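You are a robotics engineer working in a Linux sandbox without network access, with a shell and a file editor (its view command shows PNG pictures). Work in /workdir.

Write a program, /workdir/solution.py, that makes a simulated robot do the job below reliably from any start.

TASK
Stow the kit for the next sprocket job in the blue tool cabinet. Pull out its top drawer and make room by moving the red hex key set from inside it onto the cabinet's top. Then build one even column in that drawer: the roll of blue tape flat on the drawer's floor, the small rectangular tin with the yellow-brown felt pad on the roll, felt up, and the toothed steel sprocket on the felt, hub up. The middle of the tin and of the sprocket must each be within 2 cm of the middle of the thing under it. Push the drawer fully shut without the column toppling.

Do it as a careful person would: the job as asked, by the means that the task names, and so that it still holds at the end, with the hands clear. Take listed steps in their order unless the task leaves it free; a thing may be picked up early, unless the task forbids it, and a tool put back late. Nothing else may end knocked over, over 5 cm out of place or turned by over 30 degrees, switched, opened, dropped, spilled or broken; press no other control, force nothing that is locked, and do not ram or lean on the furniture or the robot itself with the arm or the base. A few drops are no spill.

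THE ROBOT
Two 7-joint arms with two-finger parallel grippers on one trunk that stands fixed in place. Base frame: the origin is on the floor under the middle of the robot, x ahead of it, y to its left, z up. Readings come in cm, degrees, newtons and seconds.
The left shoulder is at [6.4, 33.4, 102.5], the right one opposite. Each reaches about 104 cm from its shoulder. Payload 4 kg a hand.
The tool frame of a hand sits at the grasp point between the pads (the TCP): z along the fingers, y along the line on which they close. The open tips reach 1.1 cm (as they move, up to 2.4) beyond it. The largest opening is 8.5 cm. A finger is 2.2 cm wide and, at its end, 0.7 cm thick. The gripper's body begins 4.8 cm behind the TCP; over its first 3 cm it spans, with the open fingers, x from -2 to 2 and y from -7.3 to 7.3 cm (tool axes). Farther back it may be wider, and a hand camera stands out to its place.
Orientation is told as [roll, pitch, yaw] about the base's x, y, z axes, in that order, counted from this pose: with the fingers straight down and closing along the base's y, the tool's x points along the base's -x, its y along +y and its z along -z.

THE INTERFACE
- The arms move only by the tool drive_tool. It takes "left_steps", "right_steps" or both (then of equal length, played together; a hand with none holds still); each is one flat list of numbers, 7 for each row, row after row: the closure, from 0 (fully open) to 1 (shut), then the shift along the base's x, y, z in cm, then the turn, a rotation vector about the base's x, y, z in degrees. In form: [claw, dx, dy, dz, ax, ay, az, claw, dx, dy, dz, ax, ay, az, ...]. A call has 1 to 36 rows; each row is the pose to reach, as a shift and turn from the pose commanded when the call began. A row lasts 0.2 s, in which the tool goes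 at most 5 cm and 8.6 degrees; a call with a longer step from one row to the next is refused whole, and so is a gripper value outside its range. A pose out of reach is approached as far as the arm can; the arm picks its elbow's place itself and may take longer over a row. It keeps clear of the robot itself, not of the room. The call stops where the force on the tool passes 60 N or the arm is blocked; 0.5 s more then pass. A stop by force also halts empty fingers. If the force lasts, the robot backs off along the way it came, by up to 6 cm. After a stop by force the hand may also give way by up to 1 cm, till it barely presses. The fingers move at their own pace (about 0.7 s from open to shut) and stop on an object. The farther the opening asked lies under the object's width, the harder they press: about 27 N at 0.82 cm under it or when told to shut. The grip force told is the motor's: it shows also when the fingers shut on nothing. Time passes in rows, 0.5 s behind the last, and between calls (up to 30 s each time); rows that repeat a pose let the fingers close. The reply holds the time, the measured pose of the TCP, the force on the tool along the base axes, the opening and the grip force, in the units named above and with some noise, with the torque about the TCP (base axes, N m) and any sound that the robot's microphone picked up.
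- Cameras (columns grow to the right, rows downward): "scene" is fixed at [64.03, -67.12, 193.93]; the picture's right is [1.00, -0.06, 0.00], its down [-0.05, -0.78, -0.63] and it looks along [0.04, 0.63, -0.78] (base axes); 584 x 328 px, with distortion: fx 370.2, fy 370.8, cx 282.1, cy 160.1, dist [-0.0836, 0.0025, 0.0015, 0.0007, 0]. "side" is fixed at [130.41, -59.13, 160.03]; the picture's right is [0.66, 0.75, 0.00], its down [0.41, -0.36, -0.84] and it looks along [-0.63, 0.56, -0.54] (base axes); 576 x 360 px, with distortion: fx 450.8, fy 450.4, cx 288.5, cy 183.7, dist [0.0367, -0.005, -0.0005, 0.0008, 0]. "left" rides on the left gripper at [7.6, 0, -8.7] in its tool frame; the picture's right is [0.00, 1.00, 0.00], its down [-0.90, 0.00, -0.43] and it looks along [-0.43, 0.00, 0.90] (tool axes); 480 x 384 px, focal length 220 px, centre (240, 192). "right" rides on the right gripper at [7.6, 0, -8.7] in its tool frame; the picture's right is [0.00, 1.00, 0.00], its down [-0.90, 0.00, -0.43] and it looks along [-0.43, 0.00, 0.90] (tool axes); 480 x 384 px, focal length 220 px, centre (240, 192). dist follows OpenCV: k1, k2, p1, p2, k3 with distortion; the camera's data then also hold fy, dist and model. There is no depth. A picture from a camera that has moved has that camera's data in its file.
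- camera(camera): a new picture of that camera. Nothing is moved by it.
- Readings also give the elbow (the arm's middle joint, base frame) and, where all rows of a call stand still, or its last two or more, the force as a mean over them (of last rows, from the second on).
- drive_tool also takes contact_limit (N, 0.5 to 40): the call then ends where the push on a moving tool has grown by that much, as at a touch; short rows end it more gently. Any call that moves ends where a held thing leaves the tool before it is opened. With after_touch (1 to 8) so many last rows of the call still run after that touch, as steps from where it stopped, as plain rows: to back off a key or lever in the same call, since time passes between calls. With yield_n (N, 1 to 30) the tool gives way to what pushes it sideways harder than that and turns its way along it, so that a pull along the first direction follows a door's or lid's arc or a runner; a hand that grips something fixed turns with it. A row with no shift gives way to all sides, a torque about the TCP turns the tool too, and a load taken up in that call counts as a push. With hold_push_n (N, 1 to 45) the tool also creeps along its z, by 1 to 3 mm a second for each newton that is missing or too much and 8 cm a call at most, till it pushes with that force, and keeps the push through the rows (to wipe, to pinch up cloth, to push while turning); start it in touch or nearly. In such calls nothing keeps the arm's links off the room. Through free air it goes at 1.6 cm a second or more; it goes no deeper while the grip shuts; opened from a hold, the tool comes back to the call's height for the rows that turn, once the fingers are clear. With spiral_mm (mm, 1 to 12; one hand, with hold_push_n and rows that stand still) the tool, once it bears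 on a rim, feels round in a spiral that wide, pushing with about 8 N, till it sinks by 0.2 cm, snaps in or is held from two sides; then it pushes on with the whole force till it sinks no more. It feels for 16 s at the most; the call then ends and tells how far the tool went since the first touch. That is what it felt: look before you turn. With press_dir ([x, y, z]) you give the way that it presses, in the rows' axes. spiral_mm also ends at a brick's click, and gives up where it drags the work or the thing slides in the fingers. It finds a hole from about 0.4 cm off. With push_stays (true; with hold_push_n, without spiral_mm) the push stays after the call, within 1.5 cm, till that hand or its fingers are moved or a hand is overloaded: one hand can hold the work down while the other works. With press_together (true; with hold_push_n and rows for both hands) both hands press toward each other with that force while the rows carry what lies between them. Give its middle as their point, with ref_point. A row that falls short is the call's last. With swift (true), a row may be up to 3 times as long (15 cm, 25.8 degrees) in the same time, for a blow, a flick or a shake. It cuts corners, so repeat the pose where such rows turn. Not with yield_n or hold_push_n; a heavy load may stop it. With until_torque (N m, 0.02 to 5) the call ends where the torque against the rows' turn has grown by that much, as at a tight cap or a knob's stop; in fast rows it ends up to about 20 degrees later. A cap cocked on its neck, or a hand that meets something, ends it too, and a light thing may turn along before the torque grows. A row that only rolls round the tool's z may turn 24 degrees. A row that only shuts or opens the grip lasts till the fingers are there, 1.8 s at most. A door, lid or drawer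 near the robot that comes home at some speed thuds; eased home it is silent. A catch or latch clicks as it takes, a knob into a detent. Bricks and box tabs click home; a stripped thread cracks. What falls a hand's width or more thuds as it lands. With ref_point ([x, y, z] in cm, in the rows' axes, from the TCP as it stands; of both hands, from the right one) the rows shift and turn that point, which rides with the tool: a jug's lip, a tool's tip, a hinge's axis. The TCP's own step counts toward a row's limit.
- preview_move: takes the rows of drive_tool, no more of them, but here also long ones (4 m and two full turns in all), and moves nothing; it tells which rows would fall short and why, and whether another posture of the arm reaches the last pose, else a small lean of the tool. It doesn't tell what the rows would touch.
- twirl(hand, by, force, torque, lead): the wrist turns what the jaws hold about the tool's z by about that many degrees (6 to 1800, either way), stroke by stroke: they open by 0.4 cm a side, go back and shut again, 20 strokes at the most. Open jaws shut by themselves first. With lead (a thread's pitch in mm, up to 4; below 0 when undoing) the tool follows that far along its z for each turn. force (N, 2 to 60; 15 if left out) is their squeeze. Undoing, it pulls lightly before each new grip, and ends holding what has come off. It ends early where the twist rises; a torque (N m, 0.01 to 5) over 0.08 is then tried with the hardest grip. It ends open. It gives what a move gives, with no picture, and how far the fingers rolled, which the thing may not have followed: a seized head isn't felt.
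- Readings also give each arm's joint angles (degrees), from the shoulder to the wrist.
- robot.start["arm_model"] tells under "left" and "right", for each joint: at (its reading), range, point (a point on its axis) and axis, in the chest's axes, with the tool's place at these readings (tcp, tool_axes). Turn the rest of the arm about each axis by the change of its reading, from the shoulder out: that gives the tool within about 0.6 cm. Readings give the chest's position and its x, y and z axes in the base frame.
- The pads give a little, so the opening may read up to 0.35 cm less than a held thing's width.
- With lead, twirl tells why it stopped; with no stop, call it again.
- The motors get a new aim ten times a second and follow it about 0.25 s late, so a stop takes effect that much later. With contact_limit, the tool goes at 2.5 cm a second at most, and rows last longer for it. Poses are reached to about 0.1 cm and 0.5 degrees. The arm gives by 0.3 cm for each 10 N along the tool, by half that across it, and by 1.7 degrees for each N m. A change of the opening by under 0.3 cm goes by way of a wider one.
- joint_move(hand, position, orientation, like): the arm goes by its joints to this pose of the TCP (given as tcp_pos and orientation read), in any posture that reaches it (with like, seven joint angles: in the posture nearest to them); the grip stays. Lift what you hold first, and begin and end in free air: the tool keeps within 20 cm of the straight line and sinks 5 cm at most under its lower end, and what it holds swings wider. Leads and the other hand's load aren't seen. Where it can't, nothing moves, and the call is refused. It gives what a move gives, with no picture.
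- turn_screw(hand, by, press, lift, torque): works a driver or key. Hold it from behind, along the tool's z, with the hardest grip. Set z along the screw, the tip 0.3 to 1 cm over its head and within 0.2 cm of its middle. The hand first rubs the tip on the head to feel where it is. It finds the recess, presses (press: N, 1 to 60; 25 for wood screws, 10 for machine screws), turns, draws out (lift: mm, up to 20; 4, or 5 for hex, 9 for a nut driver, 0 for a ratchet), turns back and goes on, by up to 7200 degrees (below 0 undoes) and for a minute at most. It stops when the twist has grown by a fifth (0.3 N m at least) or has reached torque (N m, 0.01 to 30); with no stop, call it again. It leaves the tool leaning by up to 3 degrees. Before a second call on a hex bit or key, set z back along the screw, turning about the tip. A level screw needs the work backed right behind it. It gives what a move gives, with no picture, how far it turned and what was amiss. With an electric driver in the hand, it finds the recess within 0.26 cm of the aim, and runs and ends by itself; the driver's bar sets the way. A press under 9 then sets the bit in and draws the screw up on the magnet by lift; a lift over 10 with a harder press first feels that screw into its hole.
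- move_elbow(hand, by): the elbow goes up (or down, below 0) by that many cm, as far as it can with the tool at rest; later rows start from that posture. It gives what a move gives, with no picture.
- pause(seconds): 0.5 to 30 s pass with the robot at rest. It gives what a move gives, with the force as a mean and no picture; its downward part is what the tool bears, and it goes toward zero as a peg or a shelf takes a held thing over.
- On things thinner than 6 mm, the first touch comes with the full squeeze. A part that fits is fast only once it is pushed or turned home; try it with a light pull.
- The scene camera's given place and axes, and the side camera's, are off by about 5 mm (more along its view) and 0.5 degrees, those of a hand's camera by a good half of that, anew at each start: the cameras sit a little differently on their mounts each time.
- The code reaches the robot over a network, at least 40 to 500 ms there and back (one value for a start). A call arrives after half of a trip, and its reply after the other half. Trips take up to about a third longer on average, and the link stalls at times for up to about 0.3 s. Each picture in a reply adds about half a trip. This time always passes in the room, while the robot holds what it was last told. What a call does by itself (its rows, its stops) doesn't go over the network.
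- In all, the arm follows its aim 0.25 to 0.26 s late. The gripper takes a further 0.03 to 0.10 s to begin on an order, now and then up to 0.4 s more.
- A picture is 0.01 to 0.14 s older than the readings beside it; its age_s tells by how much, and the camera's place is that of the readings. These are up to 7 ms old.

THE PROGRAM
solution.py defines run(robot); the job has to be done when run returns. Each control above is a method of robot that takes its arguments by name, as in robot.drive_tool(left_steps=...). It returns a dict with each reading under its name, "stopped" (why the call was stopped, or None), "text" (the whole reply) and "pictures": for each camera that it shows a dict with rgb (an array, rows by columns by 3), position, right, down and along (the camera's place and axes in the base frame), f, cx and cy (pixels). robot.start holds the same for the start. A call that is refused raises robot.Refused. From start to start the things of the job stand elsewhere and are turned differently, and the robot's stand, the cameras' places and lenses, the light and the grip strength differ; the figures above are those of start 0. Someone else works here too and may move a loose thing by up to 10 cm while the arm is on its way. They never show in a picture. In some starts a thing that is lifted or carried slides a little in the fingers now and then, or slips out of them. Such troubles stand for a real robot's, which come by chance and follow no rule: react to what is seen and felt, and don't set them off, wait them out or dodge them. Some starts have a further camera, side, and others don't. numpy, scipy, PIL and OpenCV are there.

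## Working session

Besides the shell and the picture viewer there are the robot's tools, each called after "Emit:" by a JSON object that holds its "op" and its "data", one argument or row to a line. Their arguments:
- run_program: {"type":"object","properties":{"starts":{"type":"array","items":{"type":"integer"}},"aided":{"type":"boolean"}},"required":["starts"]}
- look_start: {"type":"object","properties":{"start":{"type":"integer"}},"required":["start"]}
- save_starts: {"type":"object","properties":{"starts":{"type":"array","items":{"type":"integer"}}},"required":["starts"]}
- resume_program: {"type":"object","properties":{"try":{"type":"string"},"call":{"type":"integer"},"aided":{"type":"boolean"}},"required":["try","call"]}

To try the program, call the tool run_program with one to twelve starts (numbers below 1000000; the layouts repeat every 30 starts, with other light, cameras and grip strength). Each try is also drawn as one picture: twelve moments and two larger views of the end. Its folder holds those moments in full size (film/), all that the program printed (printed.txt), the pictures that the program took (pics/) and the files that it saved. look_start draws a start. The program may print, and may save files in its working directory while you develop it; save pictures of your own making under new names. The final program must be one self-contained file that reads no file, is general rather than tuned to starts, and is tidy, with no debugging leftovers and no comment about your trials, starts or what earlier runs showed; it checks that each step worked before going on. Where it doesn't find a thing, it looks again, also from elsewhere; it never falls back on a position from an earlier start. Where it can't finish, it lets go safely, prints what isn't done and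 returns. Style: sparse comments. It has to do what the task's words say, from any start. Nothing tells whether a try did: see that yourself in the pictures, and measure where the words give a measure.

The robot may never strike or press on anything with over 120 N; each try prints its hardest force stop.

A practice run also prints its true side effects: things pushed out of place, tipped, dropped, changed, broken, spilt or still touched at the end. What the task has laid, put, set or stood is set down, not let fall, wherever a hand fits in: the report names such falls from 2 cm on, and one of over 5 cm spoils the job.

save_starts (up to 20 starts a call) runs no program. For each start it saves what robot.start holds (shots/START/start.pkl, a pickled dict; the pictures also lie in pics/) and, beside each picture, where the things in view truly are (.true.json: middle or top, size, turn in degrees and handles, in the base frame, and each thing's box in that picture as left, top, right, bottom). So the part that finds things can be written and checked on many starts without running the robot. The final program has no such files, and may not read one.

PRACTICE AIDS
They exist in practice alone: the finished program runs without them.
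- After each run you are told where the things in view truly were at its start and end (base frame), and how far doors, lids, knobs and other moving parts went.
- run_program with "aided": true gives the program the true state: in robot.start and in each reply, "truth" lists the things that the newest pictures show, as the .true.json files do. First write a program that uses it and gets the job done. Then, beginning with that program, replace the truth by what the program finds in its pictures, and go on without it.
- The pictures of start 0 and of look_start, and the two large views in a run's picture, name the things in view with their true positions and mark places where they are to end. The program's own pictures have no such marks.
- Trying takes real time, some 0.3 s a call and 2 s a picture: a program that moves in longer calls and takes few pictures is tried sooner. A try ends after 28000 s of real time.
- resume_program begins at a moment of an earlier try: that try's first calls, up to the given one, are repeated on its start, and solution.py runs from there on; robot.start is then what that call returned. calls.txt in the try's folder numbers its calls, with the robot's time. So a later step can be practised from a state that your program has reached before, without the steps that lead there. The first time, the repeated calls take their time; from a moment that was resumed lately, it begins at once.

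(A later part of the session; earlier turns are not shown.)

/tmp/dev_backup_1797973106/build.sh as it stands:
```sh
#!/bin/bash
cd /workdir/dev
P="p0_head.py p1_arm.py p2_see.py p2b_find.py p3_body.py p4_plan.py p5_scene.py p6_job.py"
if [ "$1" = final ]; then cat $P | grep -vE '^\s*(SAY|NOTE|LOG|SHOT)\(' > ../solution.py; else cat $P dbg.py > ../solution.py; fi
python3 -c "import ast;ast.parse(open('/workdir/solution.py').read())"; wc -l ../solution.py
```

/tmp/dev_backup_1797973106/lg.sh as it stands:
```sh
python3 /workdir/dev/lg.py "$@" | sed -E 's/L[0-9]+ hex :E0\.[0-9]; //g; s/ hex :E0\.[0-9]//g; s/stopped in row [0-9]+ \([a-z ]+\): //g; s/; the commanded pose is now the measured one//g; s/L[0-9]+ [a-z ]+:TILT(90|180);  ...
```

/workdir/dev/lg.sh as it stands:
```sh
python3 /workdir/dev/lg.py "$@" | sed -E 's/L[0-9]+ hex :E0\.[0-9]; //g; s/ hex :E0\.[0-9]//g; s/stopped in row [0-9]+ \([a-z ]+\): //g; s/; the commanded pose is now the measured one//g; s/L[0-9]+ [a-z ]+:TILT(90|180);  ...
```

```bash
cd /workdir/dev && W=300 ./lg.sh '020*' | sed -E 's/(felt|spro)!:(TILT1[78][0-9]|E1\.9|E2\.[3-5])//g; s/ +/ /g; s/L[0-9]+ ?; ?//g' | grep -v "hex key set\|tape roll"
```

```text
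== 020_start32
 ('felt tin', True) TAKE right 1.79 tilt 0.0 DROP felt tin [ 22.59 2.83 100.7 ] L16 ~felt[10.5, 0.5, 96.0]>[22.2, 2.6, 96.0] felt:E1.1; 
 ('felt tin', True) TAKE right 1.01 tilt 15.0 L17 felt:E1.2; L18 felt:E1.3; DROP felt tin [ 23.39 2.84 100.7 ] L19 -felt; 
 ('felt tin', True) L20 ~othe0[7.4, 20.2, 96.0]>[-3.6, 22.1, 96.0] -othe1; L22 +felt[32.2, 5.0, 85.2]m0.62 felt:E1.3 felt:TILT90; 
 ('felt tin', True) TAKE right 1.84 tilt 0.0 L23 -felt; GONE 
 ('felt tin', True) L28 hex:E0.7 +felt[31.2, 4.4, 85.2]m0.76 felt:TILT90; 
 ('felt tin', True) TAKE right 1.93 tilt 0.0 L29 -felt; GONE 
 ('felt tin', True) L30 hex:E0.7; L32 hex:E0.7; L35 +felt[31.3, 4.2, 85.2]m0.75 felt:E0.7 felt:TILT90; 
 ('felt tin', True) TAKE right 1.9 tilt 0.0 L36 -felt; GONE 
 ('felt tin', True) L46 -tape; 
 ('felt tin', True) L54 +felt[32.3, 4.6, 85.2]m0.72 felt:E1.3 felt:TILT90; 
 ('felt tin', True) TAKE right 1.78 tilt 0.0 L55 -felt; GONE 
 ('felt tin', True) L60 +felt[30.3, 5.7, 87.7]m0.74 felt:E2.7 felt:TILT90; 
 ('felt tin', True) TAKE right 1.55 tilt 0.0 L61 -felt; GONE 
 ('felt tin', True) L67 +felt[33.0, 5.2, 85.2]m0.65 felt:E2.0 felt:TILT90; 
 ('felt tin', True) TAKE left 1.9 tilt 0.0 L68 -felt; GONE 
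 ('felt tin', True) L79 +felt[32.0, 4.4, 85.2]m0.55 felt:E1.1 felt:TILT90; 
 ('felt tin', True) TAKE right 1.8 tilt 0.0 L80 -felt; GONE 
 ('felt tin', True) L84 +felt[31.4, 4.4, 85.2]m0.85 felt:E0.6 felt:TILT90; 
 ('felt tin', True) TAKE right 1.89 tilt 0.0 L85 -felt; GONE 
 ('felt tin', True) L100 +felt[30.4, 5.5, 87.7]m0.76 felt:E2.6 felt:TILT90; 
 ('felt tin', True) TAKE right 1.5 tilt 0.0 L101 -felt; GONE 
 ('felt tin', True) L105 +felt[31.8, 4.6, 85.2]m0.78 felt:E0.9 felt:TILT90; 
 ('felt tin', True) TAKE right 1.67 tilt 0.0 L106 -felt; GONE 
 ('felt tin', True) L112 +felt[30.1, 5.8, 87.7]m0.9 felt:E2.8 felt:TILT90; 
 ('felt tin', True) TAKE right 1.47 tilt 0.0 L113 -felt; GONE 
 ('felt tin', True) L126 +felt[31.8, 4.8, 85.2]m0.61 felt:E0.9 felt:TILT90; 
 ('felt tin', True) TAKE right 1.76 tilt 0.0 L127 -felt; GONE 
 ('felt tin', True)
== 020_start33
 ('felt tin', True) TAKE right 1.23 tilt 15.0 DROP felt tin [ 21.93 5.13 100.7 ] L16 ~felt[-10.7, -1.8, 96.0]>[20.8, 5.4, 96.0] felt:TILT12; 
 ('felt tin', True) TAKE right 1.78 tilt 0.0 L17 felt:TILT12; L18 ~felt[20.9, 5.5, 96.0]>[16.1, 9.7, 96.0]; GONE 
 ('felt tin', True) TAKE right 1.51 tilt 0.0 L20 hex:E0.6; DROP felt tin [ 20.34 8.89 100.7 ] L21 ~felt[15.9, 9.7, 96.0]>[18.3, 7.8, 96.0] felt:TILT6; 
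 ('felt tin', True) TAKE right 0.7 tilt 15.0 L22 felt:TILT6; L23 felt:E0.7 felt:TILT6; 
 drive r t320.9 p[40.82, -13.72, 102.88] o[0.1, -15.0, 68.8STOP the held thing left the tool
 TROUBLE the felt tin did not arrive (the held thing left the tool) L24 felt:TILT8; 
 ('felt tin', True) TAKE right 1.36 tilt 0.0 L25 felt:TILT8; L26 felt:TILT8; L27 felt:TILT8; L28 felt:TILT8; SET 0.17 
 ('sprocket', True) TAKE right 1.9 tilt 0.0 DROP sprocket [ 20.66 -6.24 100.7 ] L32 ~spro[17.3, -6.8, 96.0]>[18.6, -6.5, 96.0] spro:TILT7; 
 ('sprocket', True) TAKE right 1.89 tilt 0.0 L33 spro:TILT7; L34 spro:TILT7; DROP sprocket [ 21.07 -5.98 100.7 ] 
 ('sprocket', True) TAKE right 1.92 tilt 0.0 SET 0.04 <heard: click> shut True 0.21110092662650146
== 020_start34
 ('felt tin', True) TAKE right 1.88 tilt 0.0 L16 hex:E0.9; L17 hex:E0.9; DROP felt tin [ 23.96 9.79 100.7 ] L18 hex:E0.7 +felt![30.6, 10.1, 85.2]m0.94 -felt; 
 ('felt tin', True) TAKE right 1.56 tilt 0.0 L19 hex:E0.7 ; L20 hex:E0.7 ; HAND OVER left 4.0680797074504 L21 hex:E0.7 -felt!; SET 0.04 
 ('sprocket', True) TAKE right 1.55 tilt 15.0 L24 hex:E0.7; L25 hex:E0.7; DROP sprocket [ 25.94 1.24 100.7 ] L26 +spro![29.2, 10.2, 85.2]m1.28 -spro; 
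 ('sprocket', True) TAKE right 1.95 tilt 0.0 HAND OVER left 4.652968273516976 L29 -spro!; SET 0.05 <heard: click> shut True 0.2375843720555044
== 020_start37
 ('felt tin', True) TAKE left 1.3 tilt 25.0 L15 ~felt[13.6, -11.1, 96.0]>[8.4, -18.1, 96.0] felt:E1.0; GONE 
 ('felt tin', True) TAKE right 1.17 tilt 25.0 GONE 
 ('felt tin', True) TAKE right 1.09 tilt 35.0 GONE 
 ('felt tin', True) TAKE right 0.79 tilt 35.0 GONE 
 ('felt tin', True) TAKE left 0.15 tilt 45.0 GONE 
 ('felt tin', True) TAKE left 0.88 tilt 45.0 DROP felt tin [ 25.81 -12.48 100.7 ] 
 ('felt tin', True) DRAG L23 hex:E0.6; L24 hex:E0.6 ~felt[26.0, -8.4, 85.2]>[35.8, -15.3, 85.2]; 
 ('felt tin', True) TAKE left 1.93 tilt 0.0 L25 hex:E0.6; L26 hex:E0.6; L27 hex:E0.6; L28 hex:E0.6; SET 0.07 L29 hex:E0.6; 
 ('sprocket', True) TAKE right 0.97 tilt 35.0 DROP sprocket [ 22.52 -1.58 100.7 ] L32 ~spro[-2.9, -23.2, 96.0]>[22.7, -1.3, 96.0] spro:E1.0; 
 ('sprocket', True) TAKE right 1.86 tilt 0.0 L33 spro:E1.0; L34 spro:E1.1; SET -0.32 <heard: click> shut True 0.13534768411253376
== 020_start38
 drive r t154.9 p[34.78, -15.63, 99.66] o[0.2, -0.2, -44.2]STOP the held thing left the tool
 ('felt tin', True) TAKE right 1.36 tilt 25.0 DROP felt tin [ 20.7 -9.07 100.7 ] L18 ~felt[0.6, -9.0, 96.0]>[19.7, -8.8, 96.0] felt:TILT8; 
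 ('felt tin', True) TAKE right 1.44 tilt 0.0 L19 felt:TILT8; L20 felt:TILT8; DROP felt tin [ 21.98 -7.76 100.7 ] L21 hex:E0.7 ~felt[19.5, -8.9, 96.0]>[21.5, -8.3, 96.0] felt:TILT11; 
 ('felt tin', True) TAKE right 1.13 tilt 0.0 L22 hex:E0.7 felt:TILT11; L23 hex:E0.7 felt:TILT11; L24 hex:E0.7 felt:TILT9; L25 hex:E0.7 felt:TILT9; SET -0.08 L26 hex:E0.7; 
 ('sprocket', True) TAKE right 1.25 tilt 25.0 L27 hex:E0.7; L28 hex:E0.7; DROP sprocket [ 24.12 -14.72 100.7 ] L29 ~tape[40.8, -0.1, 85.2]>[41.3, 1.9, 85.2] hex:E0.7 ~felt[41.0, -0.3, 87.7]>[41.6, 1.9, 87.7] -spro; 
 ('sprocket', True) L30 ~hex[12.5, 8.8, 96.0]>[11.0, 9.1, 96.0] hex:E0.8; L33 +spro![45.6, -5.6, 85.2]m1.66 spro!:E0.8 spro!:TILT165; 
 ('sprocket', True) TAKE left 1.97 tilt 0.0 L34 spro!:E0.6 spro!:TILT165; L35 spro!:E0.7 spro!:TILT165; MISSED L36 spro!:E0.7 spro!:TILT165; 
 ('sprocket', True) TAKE left 1.97 tilt 0.0 L37 spro!:E0.8 spro!:TILT165; L38 spro!:E0.9 spro!:TILT165; MISSED L39 spro!:E0.8 spro!:TILT165; 
 ('sprocket', True) DRAG L40 spro!:E0.8 spro!:TILT165; L41 ~spro![45.6, -5.7, 85.2]>[40.1, -17.5, 85.2] ; 
 ('sprocket', True) TAKE left 1.94 tilt 0.0 HAND OVER right 4.7765445452227455 L44 -spro!; SET 0.02 <heard: click> shut True 0.1886166906561937
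== 020_start40
 ('felt tin', True) TAKE right 1.37 tilt 25.0 DROP felt tin [ 23.67 -8.66 100.7 ] 
 ('felt tin', True) DRAG L18 ~felt[28.5, -8.9, 85.2]>[38.6, -16.0, 85.2]; 
 ('felt tin', True) TAKE left 1.93 tilt 0.0 SET 0.09 
 ('sprocket', True) TAKE left 1.31 tilt 25.0 DROP sprocket [ 20.58 -19.82 100.7 ] L26 ~spro[17.6, -21.8, 96.0]>[17.7, -18.9, 96.0]; 
 ('sprocket', True) TAKE left 1.32 tilt 25.0 DROP sprocket [ 25.27 -12.92 100.7 ] L29 +spro![31.4, -18.4, 85.2]m1.14 -spro; 
 ('sprocket', True) TAKE left 1.91 tilt 0.0 HAND OVER right 4.941011677770424 L32 -spro!; SET 0.06 <heard: click> shut True 0.06563094214924044
```

View /workdir/runs/020_start32/film.png

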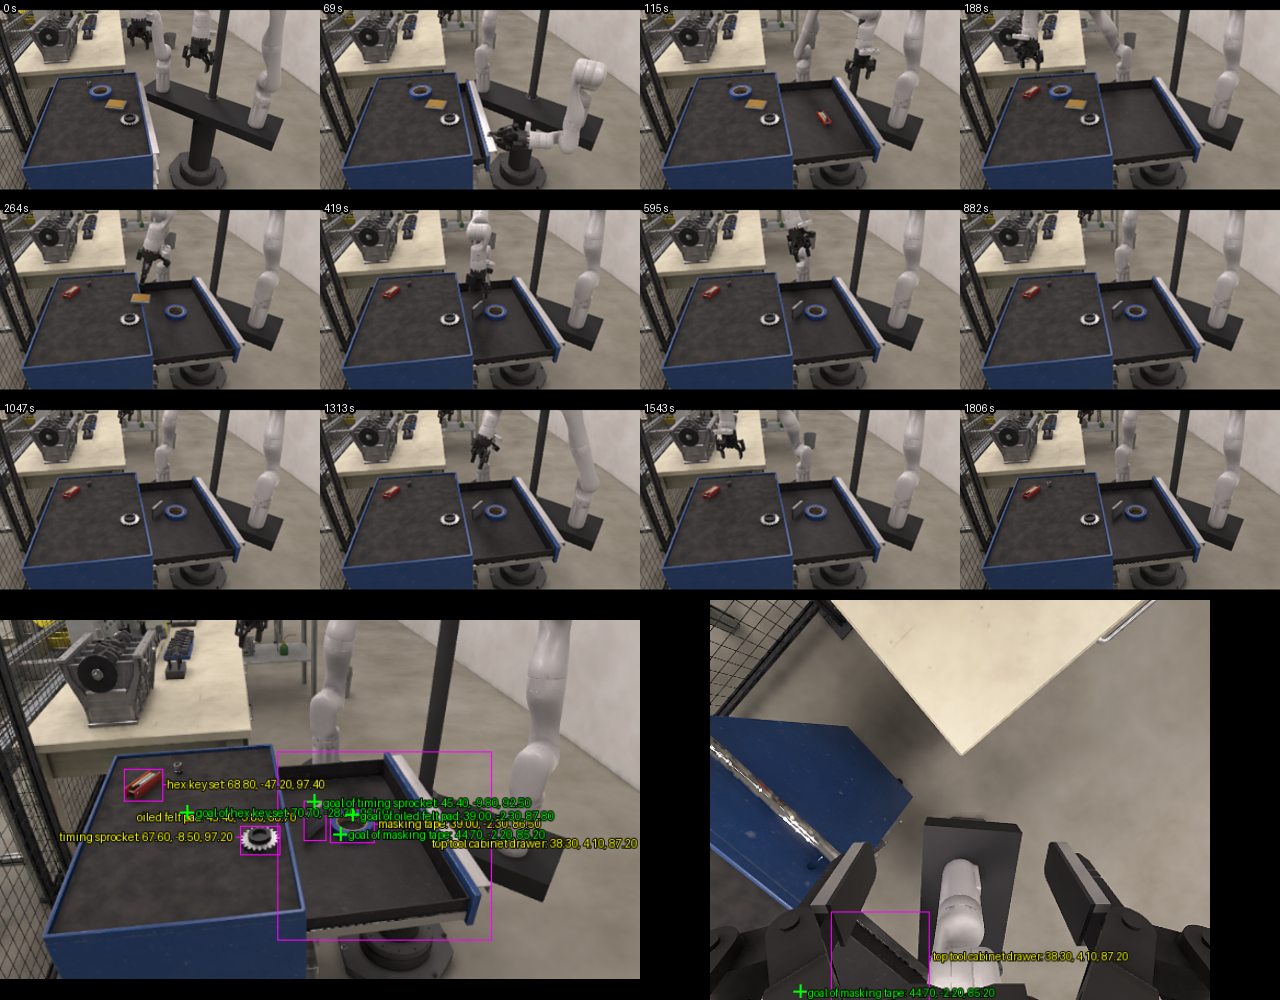

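```bash
cd /workdir/dev && ls && cat build.sh && wc -l p*.py && ./build.sh final && wc -l ../solution.py && python3 /tmp/lint.py 2>&1 | head -30
```

```text
aided.py
base.py
build.sh
dbg.py
dbg_drop.py
dbg_flip.py
dbg_rim.py
e1.py
ed.py
exp.py
final_v2.py
kin.py
lg.py
lg.sh
lib.py
m1.py
m2.py
m3.py
mounts.pkl
p0_head.py
p1_arm.py
p2_see.py
p2b_find.py
p3_body.py
p4_plan.py
p5_scene.py
p6_job.py
res.py
t1.py
t10.py
t11.py
t12.py
t13.py
t14.py
t15.py
t16.py
t17.py
t2.py
t20.py
t21.py
t22.py
t23.py
t3.py
t4.py
t5.py
t6.py
t7.py
t8.py
t9.py
util.py
v2
#!/bin/bash
cd /workdir/dev
python3 - "$1" <<'PY'
import re, sys, ast
parts="p0_head.py p1_arm.py p2_see.py p2b_find.py p3_body.py p4_plan.py p5_scene.py p6_job.py".split()
text='\n\n\n'.join(open(p).read().strip('\n') for p in parts)+'\n'
if sys.argv[1]=='final':
    text=''.join(l for l in text.splitlines(True) if not re.match(r'\s*(SAY|NOTE|LOG|SHOT)\(',l))
else:
    text+='\n\n'+open('dbg.py').read()
ast.parse(text)
open('/workdir/solution.py','w').write(text)
print(len(text.splitlines()),'lines')
PY
  189 p0_head.py
  162 p1_arm.py
  174 p2_see.py
  155 p2b_find.py
   94 p3_body.py
  322 p4_plan.py
   80 p5_scene.py
  456 p6_job.py
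 1632 total
1618 lines
1618 ../solution.py
attr never read red
```

```bash
cd /workdir && sed -n 1,560p solution.py
```

```text
"""Stow the sprocket kit in the top drawer of the blue tool cabinet. Units: cm, degrees, newtons."""
from collections import Counter
from contextlib import suppress
from dataclasses import dataclass, replace

import cv2
import numpy as np
from scipy import ndimage, optimize
from scipy.spatial.transform import Rotation

HANDS = ('left', 'right')
UP = np.array([0., 0., 1.])
FINGERS_DOWN = np.diag([-1., 1., -1.])
MAX_GAP = 8.5

# The cabinet, in its own frame: u out of its front, v along the front, z up.
TOP_Z, RIM_Z, FLOOR_Z, FRONT_TOP = 96.0, 96.7, 85.2, 93.3
HALF_U, HALF_V, MAT_U, MAT_V = 22.8, 33.8, 22.1, 33.1
LIP_U, LIP_Z, LIP_HEIGHT, HANDLE_HALF = 26.35, 91.75, 2.4, 29.2
INNER_FRONT, INNER_HALF = 21.0, 30.0
FULL_PULL = 36.

# Uprights of the robot's stand: x, y, radius, top.
UPRIGHTS = ((-5., 0., 2.7, 190.), (6., 33., 4.8, 100.), (6., -33., 4.8, 100.))


class Trouble(Exception):
    """A step could not be done."""


def unit(v):
    return np.asarray(v, float) / np.linalg.norm(v, axis=-1, keepdims=True)


def heading(deg):
    a = np.radians(deg)
    return np.stack([np.cos(a), np.sin(a), np.zeros_like(a)], -1)


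def azimuth(v):
    return np.degrees(np.arctan2(v[..., 1], v[..., 0]))


def wrap(deg, period=360.):
    return (deg + period / 2) % period - period / 2


def turn(vector):
    return Rotation.from_rotvec(vector, degrees=True).as_matrix()


def turn_between(Ra, Rb):
    return Rotation.from_matrix(Rb @ np.swapaxes(Ra, -1, -2)).as_rotvec(degrees=True)


def tool_frame(z, y):
    return np.stack([np.cross(y, z), y, z], -1)


def top_down(yaw, tilt):
    """Tool frames with the hand camera toward `yaw` and the fingertips swung that way by `tilt`."""
    t = np.radians(tilt)[..., None]
    return tool_frame(heading(yaw) * np.sin(t) - UP * np.cos(t), heading(yaw - 90.))


def choices(*ranges):
    return [g.ravel() for g in np.meshgrid(*[np.asarray(r, float) for r in ranges], indexing='ij')]


def tip_reach(gap):
    """How far the fingertips stand beyond the TCP at this opening."""
    return np.sqrt(5.7 ** 2 - (gap / 2 - .5) ** 2) - 3.3


def flat_distance(a, b):
    return np.linalg.norm((np.asarray(a) - np.asarray(b))[..., :2], axis=-1)


@dataclass
class Cabinet:
    centre: np.ndarray
    facing: float
    pulled: float = 0.

    @property
    def out(self):
        return heading(self.facing)

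    @property
    def side(self):
        return heading(self.facing + 90.)

    def at(self, u, v, z):
        u, v, z = (np.asarray(a, float)[..., None] for a in (u, v, z))
        return self.centre + u * self.out + v * self.side + z * UP

    def local(self, points):
        return (points - self.centre) @ np.stack([self.out, self.side, UP], -1)

    def free_pull(self):
        """How far the drawer can come out and stay clear of the robot's stand."""
        pull = FULL_PULL
        for x, y, radius, _ in UPRIGHTS:
            u, v, _ = self.local(np.array([x, y, 0.]))
            if abs(v) < HALF_V + radius and u > HALF_U:
                pull = min(pull, u - radius - LIP_U - 1.5)
        return pull

    def shows(self, points, eye):
        """Whether the points are seen from `eye` against the cabinet, not hidden by its top or the drawer's walls."""
        points, eye = self.local(points), self.local(eye)

        def crossing(z):
            share = (z - points[..., 2:]) / np.maximum(eye[..., 2:] - points[..., 2:], 1e-3)
            return np.moveaxis(points + share * (eye - points), -1, 0)[:2]

        (u, v), (u_rim, v_rim) = crossing(FRONT_TOP), crossing(RIM_Z)
        through = (np.minimum(u, u_rim) > HALF_U + .3) & (u < self.pulled + INNER_FRONT - .3) & (abs(v) < INNER_HALF)
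        over = (u_rim > -HALF_U) & (u_rim < self.pulled + HALF_U) & (abs(v_rim) < HALF_V)
        return np.where(points[..., 2] > FRONT_TOP, over, through)

    def surfaces(self):
        """Boxes that only the fingers may come close to."""
        d = self.pulled
        return np.array([(-HALF_U, HALF_U, -HALF_V, HALF_V, 0, TOP_Z),
                         (0, d + INNER_FRONT, -INNER_HALF, INNER_HALF, 83.5, FLOOR_Z),
                         (d + HALF_U, d + LIP_U, -HANDLE_HALF, HANDLE_HALF, LIP_Z - LIP_HEIGHT / 2, FRONT_TOP - .3)])

    def walls(self):
        """Rim, drawer walls, lower handles and side bar, then the space beside and behind the cabinet."""
        d, u, v = self.pulled, MAT_U, MAT_V
        return np.array([(u, HALF_U, -HALF_V, HALF_V, 0, RIM_Z), (-HALF_U, -u, -HALF_V, HALF_V, 0, RIM_Z),
                         (-HALF_U, HALF_U, v, HALF_V, 0, RIM_Z), (-HALF_U, HALF_U, -HALF_V, -v, 0, RIM_Z),
                         (d + INNER_FRONT, d + HALF_U, -31.5, 31.5, 83.5, FRONT_TOP),
                         (0, d + HALF_U, INNER_HALF, 31.5, 83.5, 92.5),
                         (0, d + HALF_U, -31.5, -INNER_HALF, 83.5, 92.5),
                         (0, LIP_U, -HANDLE_HALF, HANDLE_HALF, 0, 83.8), (-20, 20, 0, 42, 0, 92),
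                         (-200, 20, 60, 200, 0, 92), (-200, -12, 62, 200, 0, 135), (-200, -36, -200, 200, 0, 250)])


@dataclass
class Thing:
    name: str
    pos: np.ndarray      # middle of its underside
    yaw: float = 0.
    match: float = 0.    # how well it fitted the picture
    seen: float = 0.     # the share of it that was in sight
    upset: bool = False  # the key set on its side, the tin or the sprocket upside down

    @property
    def kind(self):
        return (UPSET if self.upset else KINDS)[self.name]

    @property
    def overturned(self):
        return self.upset and self.name in COLUMN

    @property
    def top(self):
        return self.pos + self.kind.height * UP

    @property
    def in_drawer(self):
        return self.pos[2] < FRONT_TOP


@dataclass(frozen=True)
class Kind:
    radius: float
    height: float
    half: tuple = None  # half length and width, unless it is round
    colour: str = None  # what it is told by in a view
    face: float = 0.    # height of that over its underside
    grip: float = 0.    # width between the pads when held
    gap: float = 0.     # opening for taking and letting go
    tips: float = 0.    # height of the fingertips over its underside


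TAPE, TIN, SPROCKET, KEYS, OTHER = 'tape roll', 'felt tin', 'sprocket', 'hex key set', 'other'
KINDS = {TAPE: Kind(5.6, 2.5, None, 'blue', 2.4, 1.8, 4.8, .5),
         TIN: Kind(5.7, 1.9, (4.5, 3.5), 'yellow', 1.6, 7., MAX_GAP, .35),
         SPROCKET: Kind(4.2, 2.4, None, 'light', 1., 4.7, 7.4, 1.2),
         KEYS: Kind(5.5, 2.8, (5.25, 1.8), 'red', 2.6, 3.6, 6.4, .45),
         OTHER: Kind(1.8, 3.)}
UPSET = {TIN: replace(KINDS[TIN], colour='light', face=1.9),
         SPROCKET: replace(KINDS[SPROCKET], face=2.4, grip=7.7, gap=MAX_GAP),
         KEYS: replace(KINDS[KEYS], height=3.6, half=(5.25, 1.4), face=3.6, grip=2.8, tips=1.)}
COLUMN = (TAPE, TIN, SPROCKET)
TAPE_WALL_MIDDLE, FELT_HALF, TEETH = 4.7, (3.8, 2.8), 21


class Arm:
    """Kinematics of one arm, for many postures at once."""

    def __init__(self, start, hand):
        model = start['arm_model'][hand]
        axes, origin = np.array(start['chest axes']), np.array(start['chest position'])
        self.at = np.array(model['at'])
        self.low, self.high = np.array(model['range']).T
        self.points = np.array(model['point']) @ axes + origin
        self.axes = unit(np.array(model['axis']) @ axes)
        self.tcp = np.array(model['tcp']) @ axes + origin
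        self.R = Rotation.from_matrix((np.array(model['tool_axes']) @ axes).T).as_matrix()
        self.cross = np.array([np.cross(np.eye(3), a) for a in self.axes])
        self.shoulder = np.array([*self.points[0, :2], self.points[1, 2]])
        self.upper = np.linalg.norm(self.points[3] - self.points[1])
        self.fore = np.linalg.norm(self.points[5] - self.points[3])
        self.hand = np.linalg.norm(self.tcp - self.points[5])

    def forward(self, q):
        angle = np.radians(np.atleast_2d(q) - self.at)[..., None, None]
        turns = np.eye(3) + np.sin(angle) * self.cross + (1 - np.cos(angle)) * (self.cross @ self.cross)
        R, shift = np.eye(3), np.zeros((len(angle), 3))
        points, axes = np.empty((2, len(angle), 7, 3))
        for i in range(7):
            points[:, i], axes[:, i] = R @ self.points[i] + shift, R @ self.axes[i]
            R = R @ turns[:, i]
            shift = points[:, i] - R @ self.points[i]
        return R @ self.tcp + shift, R @ self.R, points, axes

    def follow(self, q, p, R):
        """Least joint motion from q to the poses, and whether they were reached."""
        q = np.array(q, float)
        busy = np.arange(len(q))
        for _ in range(14):
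            at, frame, points, axes = self.forward(q[busy])
            error = np.hstack([p[busy] - at, 30 * np.radians(turn_between(frame, R[busy]))])
            far = np.linalg.norm(error, axis=1) > .1
            busy = busy[far]
            if not len(busy):
                break
            Jt = np.concatenate([np.cross(axes, at[:, None] - points), 30 * axes], -1)[far]
            pull = np.linalg.solve(Jt.transpose(0, 2, 1) @ Jt + 2 * np.eye(6), error[far, :, None])
            step = np.degrees(Jt @ pull)[..., 0]
            q[busy] += step * np.minimum(1, 25 / np.abs(step).max(1, keepdims=True))
        return q, ~np.isin(np.arange(len(q)), busy)

    def posture(self, p, R, flip=0):
        """Elbow-up postures for the poses; `flip` takes the wrist's other way of bending."""
        wrist = p - self.hand * R[..., 2] - self.shoulder
        span = np.clip(np.linalg.norm(wrist, axis=1), 15, self.upper + self.fore - .1)
        bend = np.arccos((span ** 2 - self.upper ** 2 - self.fore ** 2) / (2 * self.upper * self.fore))
        lean = np.arctan2(np.hypot(wrist[:, 0], wrist[:, 1]), wrist[:, 2])
        q = np.zeros((len(p), 7))
        q[:, 0] = azimuth(wrist) * np.sign(self.axes[0, 2])
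        q[:, 1] = np.degrees(lean - np.arcsin(self.fore * np.sin(bend) / span))
        q[:, 3] = np.degrees(bend)
        _, straight, _, axes = self.forward(q)
        basis = tool_frame(axes[:, 4], axes[:, 5])
        M = basis.transpose(0, 2, 1) @ R @ straight.transpose(0, 2, 1) @ basis
        sign = 1 - 2 * np.asarray(flip)
        q[:, 4] = np.degrees(np.arctan2(sign * M[:, 1, 2], sign * M[:, 0, 2]))
        q[:, 5] = sign * np.degrees(np.arccos(np.clip(M[:, 2, 2], -1, 1)))
        q[:, 6] = np.degrees(np.arctan2(sign * M[:, 2, 1], -sign * M[:, 2, 0]))
        q[:, 6] *= np.sign(np.sum(axes[:, 4] * axes[:, 6], 1))
        return q

    def slack(self, q):
        """Degrees left to the nearest joint limit or stretched-out posture."""
        limits = np.minimum(q - self.low, self.high - q).min(-1)
        return np.minimum.reduce([limits, (q[..., 3] - 8) / 2, np.abs(q[..., 5]) - 8])

    def links(self, points):
        shares = np.linspace(0, 1, 5)[1:, None]
        return np.concatenate([points[:, None, a] + shares * (points[:, None, b] - points[:, None, a])
                               for a, b in ((1, 3), (3, 5))], 1)


def hand_spheres(gap):
    """Spheres (x, y, z, radius) that fill the hand in its tool frame; the first eight are the fingers."""
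    half, tip = gap / 2, tip_reach(gap)
    spheres = [(x, s * (half + .3), tip - .5, .5) for s in (-1, 1) for x in (-.6, .6)]
    spheres += [(0, s * (half + y), tip - z, r) for s in (-1, 1) for y, z, r in ((.4, 2., 1.1), (.9, 4., 1.4))]
    knuckle = np.array([half + 2.5, tip - 5.1])
    crank = np.array([min(5.5 + gap / 8, 6.2), -6.35 - .27 * gap])
    spheres += [(x, s * y, z, .8) for s in (-1, 1) for x in (-1., 1.) for y, z in np.linspace(knuckle, crank, 3)]
    spheres += [(0, s * (1. + .3 * gap), -6.3, 2.) for s in (-1, 1)]
    spheres += [(0, s * 3., -9.5, 3.) for s in (-1, 1)]
    spheres += [(0, 0, -6.8, 2.), (8.2, 0, -10., 3.), (5., 0, -12.5, 2.5), (6., 2., -20., 2.8), (6., -2., -20., 2.8)]
    spheres += [(0, 0, z, 4.4) for z in (-13., -19., -25.)]
    return np.array(spheres)


def box_distance(points, boxes):
    beyond = np.maximum(boxes[:, 0::2] - points[..., None, :], points[..., None, :] - boxes[:, 1::2])
    return (np.linalg.norm(np.maximum(beyond, 0), axis=-1) + np.minimum(beyond.max(-1), 0)).min(-1)


def post_distance(points, x, y, radius, top):
    aside, above = np.hypot(points[..., 0] - x, points[..., 1] - y) - radius, points[..., 2] - top
    return np.hypot(np.maximum(aside, 0), np.maximum(above, 0)) + np.minimum(np.maximum(aside, above), 0)


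def clearance(arm, q, gap, cabinet, things):
    """Least distance from the arm to the furniture, the stand and the given things."""
    p, R, points, _ = arm.forward(q)
    hand = hand_spheres(gap)
    centres = np.concatenate([p[:, None] + hand[:, :3] @ R.transpose(0, 2, 1), arm.links(points)], 1)
    radii = np.r_[hand[:, 3], np.full(8, 6.5)]
    local = cabinet.local(centres)
    room = box_distance(local, cabinet.walls())
    room[:, 8:] = np.minimum(room[:, 8:], box_distance(local[:, 8:], cabinet.surfaces()))
    for thing in things:
        kind = thing.kind
        room = np.minimum(room, post_distance(centres, *thing.pos[:2], kind.radius, thing.pos[2] + kind.height))
    for x, y, radius, top in UPRIGHTS:
        stand = post_distance(centres, x, y, radius + 1, top)
        if flat_distance([x, y], arm.shoulder[:2]) < 5:
            stand[:, -8:-4] = np.inf
        room = np.minimum(room, stand)
    room = np.minimum(room, post_distance(centres, arm.shoulder[0], -arm.shoulder[1], 10., 152.))
    room = np.minimum(room, np.maximum(centres[..., 2] - 75., centres[..., 0] - 17.))
    return (room - radii).min(1)


class Trial:
    """Many candidate paths of one arm, followed side by side while their worst margins are kept."""

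    def __init__(self, arm, q, cabinet, things=()):
        self.arm, self.cabinet, self.things = arm, cabinet, things
        self.q = np.array(q, float)
        self.first, self.started = self.q.copy(), False
        self.slack, self.room = np.full((2, len(q)), np.inf)

    def go(self, p, R, gap, steps=1, cabinet=None):
        live = np.flatnonzero(self.feasible())
        if len(live):
            p, R = np.broadcast_to(p, (len(self.q), 3))[live], np.broadcast_to(R, (len(self.q), 3, 3))[live]
            p0, R0, _, _ = self.arm.forward(self.q[live])
            spin = turn_between(R0, R)
            for share in np.arange(1, steps + 1) / steps:
                q, reached = self.arm.follow(self.q[live], p0 + share * (p - p0), turn(share * spin) @ R0)
                room = clearance(self.arm, q, gap, cabinet or self.cabinet, self.things)
                self.q[live] = q
                self.slack[live] = np.minimum(self.slack[live], np.where(reached, self.arm.slack(q), -1))
                self.room[live] = np.minimum(self.room[live], room)
        if not self.started:
            self.first, self.started = self.q.copy(), True
        return self

    def feasible(self):
        return (self.slack > 3) & (self.room > .3)

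    def merit(self):
        margins = np.sqrt(np.clip(self.slack / 20, 0, 1)) + np.sqrt(np.clip(self.room / 3, 0, 1))
        return np.where(self.feasible(), margins, -np.inf)

    def subset(self, index):
        part = Trial(self.arm, self.q[index], self.cabinet, self.things)
        part.slack, part.room = self.slack[index], self.room[index]
        return part


@dataclass
class Camera:
    position: np.ndarray
    axes: np.ndarray   # columns: right, down, along
    focal: np.ndarray
    centre: np.ndarray
    dist: np.ndarray
    shape: tuple

    @classmethod
    def of(cls, picture):
        return cls(np.array(picture['position']), np.stack([picture[k] for k in ('right', 'down', 'along')], -1),
                   np.array([picture['f'], picture.get('fy', picture['f'])]), np.array([picture['cx'], picture['cy']]),
                   np.array(picture.get('dist', np.zeros(5))), picture['rgb'].shape[:2])

    def shifted(self, mount):
        """The camera as it really sits: `mount` is a shift and a turn in its own axes."""
        return replace(self, position=self.position + self.axes @ mount[:3], axes=self.axes @ turn(mount[3:]))

    def seen_from(self, p, R):
        return replace(self, position=(self.position - p) @ R, axes=R.T @ self.axes)

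    def pixels(self, points):
        ray = (points - self.position) @ self.axes
        x, y = np.moveaxis(np.clip(ray[..., :2] / np.maximum(ray[..., 2:], .1), -9, 9), -1, 0)
        k1, k2, p1, p2, k3 = self.dist
        r = np.minimum(x * x + y * y, 1.5)
        radial = 1 + r * (k1 + r * (k2 + r * k3))
        bent = x * radial + 2 * p1 * x * y + p2 * (r + 2 * x * x), y * radial + p1 * (r + 2 * y * y) + 2 * p2 * x * y
        return np.stack(bent, -1) * self.focal + self.centre - .5

    def look_up(self, image, points):
        pixels = self.pixels(points).astype(np.float32)
        return cv2.remap(image, pixels[..., 0], pixels[..., 1], cv2.INTER_LINEAR)

    def unhidden(self, solids):
        """A picture that is 1 wherever none of these convex solids is in the way."""
        image = np.ones(self.shape, np.float32)
        for corners in solids:
            cv2.fillConvexPoly(image, cv2.convexHull(self.pixels(corners).round().astype(np.int32)), 0)
        return image


def hand_solids(gap):
    """Pads, links and palm of a gripper in its tool frame."""
    half, tip = gap / 2, tip_reach(gap)
    outlines = ((1.3, ((half - .3, tip + .3), (half + 1., tip + .3), (half + 1.6, tip - 4.), (half - .3, tip - 4.))),
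                (2.1, ((half - .3, tip - 3.9), (half + 3.3, tip - 4.4), (7.6, -8.), (7.6, -9.5), (.3, -9.5))),
                (2.2, ((0, -5.), (3., -5.), (4., -9.5), (0, -9.5))))
    return [np.array([(x, side * y, z) for x in (-depth, depth) for y, z in outline])
            for depth, outline in outlines for side in (-1, 1)]


def ramp(x, low, high):
    return np.clip((x - low) / (high - low), 0, 1)


def white_balanced(rgb):
    """The picture without its colour cast, which the greyish pixels tell."""
    rgb = cv2.GaussianBlur(rgb.astype(np.float32), (0, 0), .6)
    pixels = rgb[::3, ::3].reshape(-1, 3) + 5
    level = pixels.mean(1)
    tint = pixels / level[:, None]
    grey = (np.abs(tint - 1).max(1) < .22) & (level > 25) & (level < 140)
    cast = np.median(tint[grey], 0) if grey.sum() > 200 else np.ones(3, np.float32)
    return np.minimum(rgb / cast, 255 / cast.max())


class View:
    """A picture, split into the colours that tell the things apart."""

    def __init__(self, name, picture, clear=None):
        self.name, self.given = name, Camera.of(picture)
        self.camera = self.given
        self.clear = np.ones(self.given.shape, np.float32) if clear is None else clear
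        r, g, b = cv2.split(white_balanced(picture['rgb']))
        self.blueness, yellowness, redness = ((x - y) / (x + y + 20) for x, y in ((b, r), (g, b), (r, g)))
        self.blue = ramp(self.blueness, .06, .16)
        self.yellow = ramp(yellowness, .1, .19) * ramp(-self.blueness, .1, .19)
        self.red = ramp(redness, .07, .17) * ramp(yellowness - redness, 0, -.08)
        self.light = np.log((r + g + b) / 3 + 15)


def correlate(image, kernel):
    return cv2.filter2D(image, -1, kernel.astype(np.float32), borderType=cv2.BORDER_CONSTANT)


def plane_grid(half_a, half_b, cell):
    return np.meshgrid(*(cell * np.arange(-round(h / cell), round(h / cell) + 1) for h in (half_a, half_b)),
                       indexing='ij')


def turned(a, b, deg):
    c, s = heading(deg)[:2]
    return c * a + s * b, c * b - s * a


def rough_cabinet(views):
    """The cabinet, from the blue rim round its grey top; its front is the long side toward the robot."""
    x, y = plane_grid(90, 110, .5)
    points = np.stack([x + 50, y, np.full_like(x, RIM_Z - .3)], -1)
    maps = [[view.camera.look_up(image * view.clear, points) for image in (view.blue, 1)] for view in views]
    blue, clear = np.sum(maps, 0)
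    blue = cv2.GaussianBlur(blue / np.maximum(clear, 1), (0, 0), 1.2)[::2, ::2]
    a, b = plane_grid(44, 44, 1.)
    best = -np.inf, None
    for facing in np.arange(0, 180, 2.):
        u, v = turned(a, b, facing)
        beyond = np.maximum(np.abs(u) - HALF_U, np.abs(v) - HALF_V)
        rim, band, mat = np.abs(beyond + .5) < 1, np.abs(beyond + 3) < 1, beyond < -4
        score = correlate(blue, rim / rim.sum() - band / band.sum() - mat / mat.sum())
        i = np.unravel_index(np.argmax(score), score.shape)
        if score[i] > best[0]:
            centre = points[::2, ::2][i] * [1, 1, 0]
            best = score[i], Cabinet(centre, facing + 180 * (heading(facing) @ centre > 0))
    return best[1]


def rim_edges(view, cabinet, window):
    """Where the mat meets the rim in this view: rays, the edge's height, and its side of the cabinet."""
    camera, found = view.camera, []
    eye = cabinet.local(camera.position)
    across = np.linspace(-window, window, 41)
    for side, (half, length) in enumerate(((MAT_U, MAT_V), (MAT_V, MAT_U)) * 2):
        z = (TOP_Z if eye @ heading(90. * side) < half else RIM_Z) - .2
        normal, along = heading(cabinet.facing + 90. * side), heading(cabinet.facing + 90. * side + 90.)
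        line = cabinet.centre + half * normal + z * UP + np.arange(2 - length, length - 2, 1.5)[:, None] * along
        points = line[:, None] + across[:, None] * normal
        blueness = ndimage.gaussian_filter1d(camera.look_up(view.blueness, points), 1.2)
        mat = np.median(blueness[:, :6], 1, keepdims=True)
        over = blueness - (mat + np.minimum(blueness.max(1, keepdims=True), mat + .4)) / 2
        rows, first = np.arange(len(line)), np.argmax(over > 0, 1)
        at = across[first] - (across[1] - across[0]) * over[rows, first] / np.maximum(
            over[rows, first] - over[rows, first - 1], 1e-3)
        good = (camera.look_up(view.clear, points).min(1) > .99) & (np.abs(mat[:, 0]) < .12) & (first > 3)
        for i in np.flatnonzero(good & (blueness.max(1) - mat[:, 0] > .15)):
            found.append([*(line[i] + at[i] * normal - camera.position) @ camera.axes, z, side])
    return np.reshape(found, (-1, 5))


def fit_cabinet(views, cabinet):
    """Cabinet and camera mounts that fit the rim in all the views, and how many edge points agree."""
    names = sorted({view.name for view in views})
    spread = np.array([np.array([.3, .3, .6, .3, .3, .3]) * (1 if name in HANDS else 2) for name in names])

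    def unpack(x):
        return Cabinet(np.r_[x[:2], 0], x[2]), dict(zip(names, x[3:].reshape(-1, 6) * spread))

    def misses(x):
        cabinet, mounts = unpack(x)
        result = []
        for view, edge in zip(views, edges):
            camera = view.given.shifted(mounts[view.name])
            rays, side = edge[:, :3] @ camera.axes.T, edge[:, 4]
            points = camera.position + rays * ((edge[:, 3] - camera.position[2]) / rays[:, 2])[:, None]
            out = np.sum((points - cabinet.centre) * heading(cabinet.facing + 90 * side), 1)
            pixels_per_cm = camera.focal[0] / np.linalg.norm(rays, axis=1)
            result.append((out - np.where(side % 2, MAT_V, MAT_U)) * pixels_per_cm + .3)
        return np.concatenate(result)

    def cost(x):
        miss = misses(x)
        return np.r_[miss / np.sqrt(1 + np.abs(miss)) / 2, x[3:]]

    x = np.r_[cabinet.centre[:2], cabinet.facing, np.zeros(6 * len(names))]
    for window in (3.5, 2., 1.5):
        edges = [rim_edges(view, cabinet, window) for view in views]
        x = optimize.least_squares(cost, x, max_nfev=15).x
        cabinet, mounts = unpack(x)
        for view in views:
            view.camera = view.given.shifted(mounts[view.name])
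    return cabinet, mounts, np.sum(np.abs(misses(x)) < 1.5)


PLAIN_MATCH = .55


def solid(thing, margin=0.):
    """Corners of a convex solid round the thing."""
    kind = thing.kind
    if kind.half:
        a, b = choices(*[(-h - margin, h + margin) for h in kind.half])
        outline = a[:, None] * heading(thing.yaw) + b[:, None] * heading(thing.yaw + 90)
    else:
        outline = (kind.radius + margin) * heading(np.arange(0, 360, 20.))
    return np.concatenate([thing.pos + outline + z * UP for z in (0, kind.height)])


def pattern(thing, a, b):
    """Where the thing's colour must show and where it must not; a, b follow each ray from its face to its foot."""
    if thing.name == TAPE:
        r = np.hypot(a, b)
        outside = r.min(0) - KINDS[TAPE].radius
        return (outside < 0) & (r[0] > 4.1), (outside > 0) & (outside < 1) | (r[0] > 2.5) & (r[0] < 4.1)
    a, b = np.abs(a), np.abs(b)
    if thing.name == TIN:
        half = thing.kind.half if thing.upset else FELT_HALF
        outside = np.maximum(a - half[0], b - half[1])
        border = outside.min(0) if thing.upset else outside[0]
        return outside[0] < 0, (border > 0) & (border < 1.2)
    outside = np.maximum(a - 5.1, b - 1.8).min(0)
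    if thing.upset:
        return (a[0] < 5.1) & (b[0] < 1.3), (outside > .1) & (outside < 1.6)
    plates = (a < np.linspace(5.1, 4.5, len(a))[:, None, None]) & (np.abs(b - 1.5) < .3)
    between = (b[0] < 1.2) & (a[0] < 5.1)
    return plates.any(0) & ~between, (outside > .1) & (outside < 1.1) | (b[0] < .7) & (a[0] < 2.5)
```

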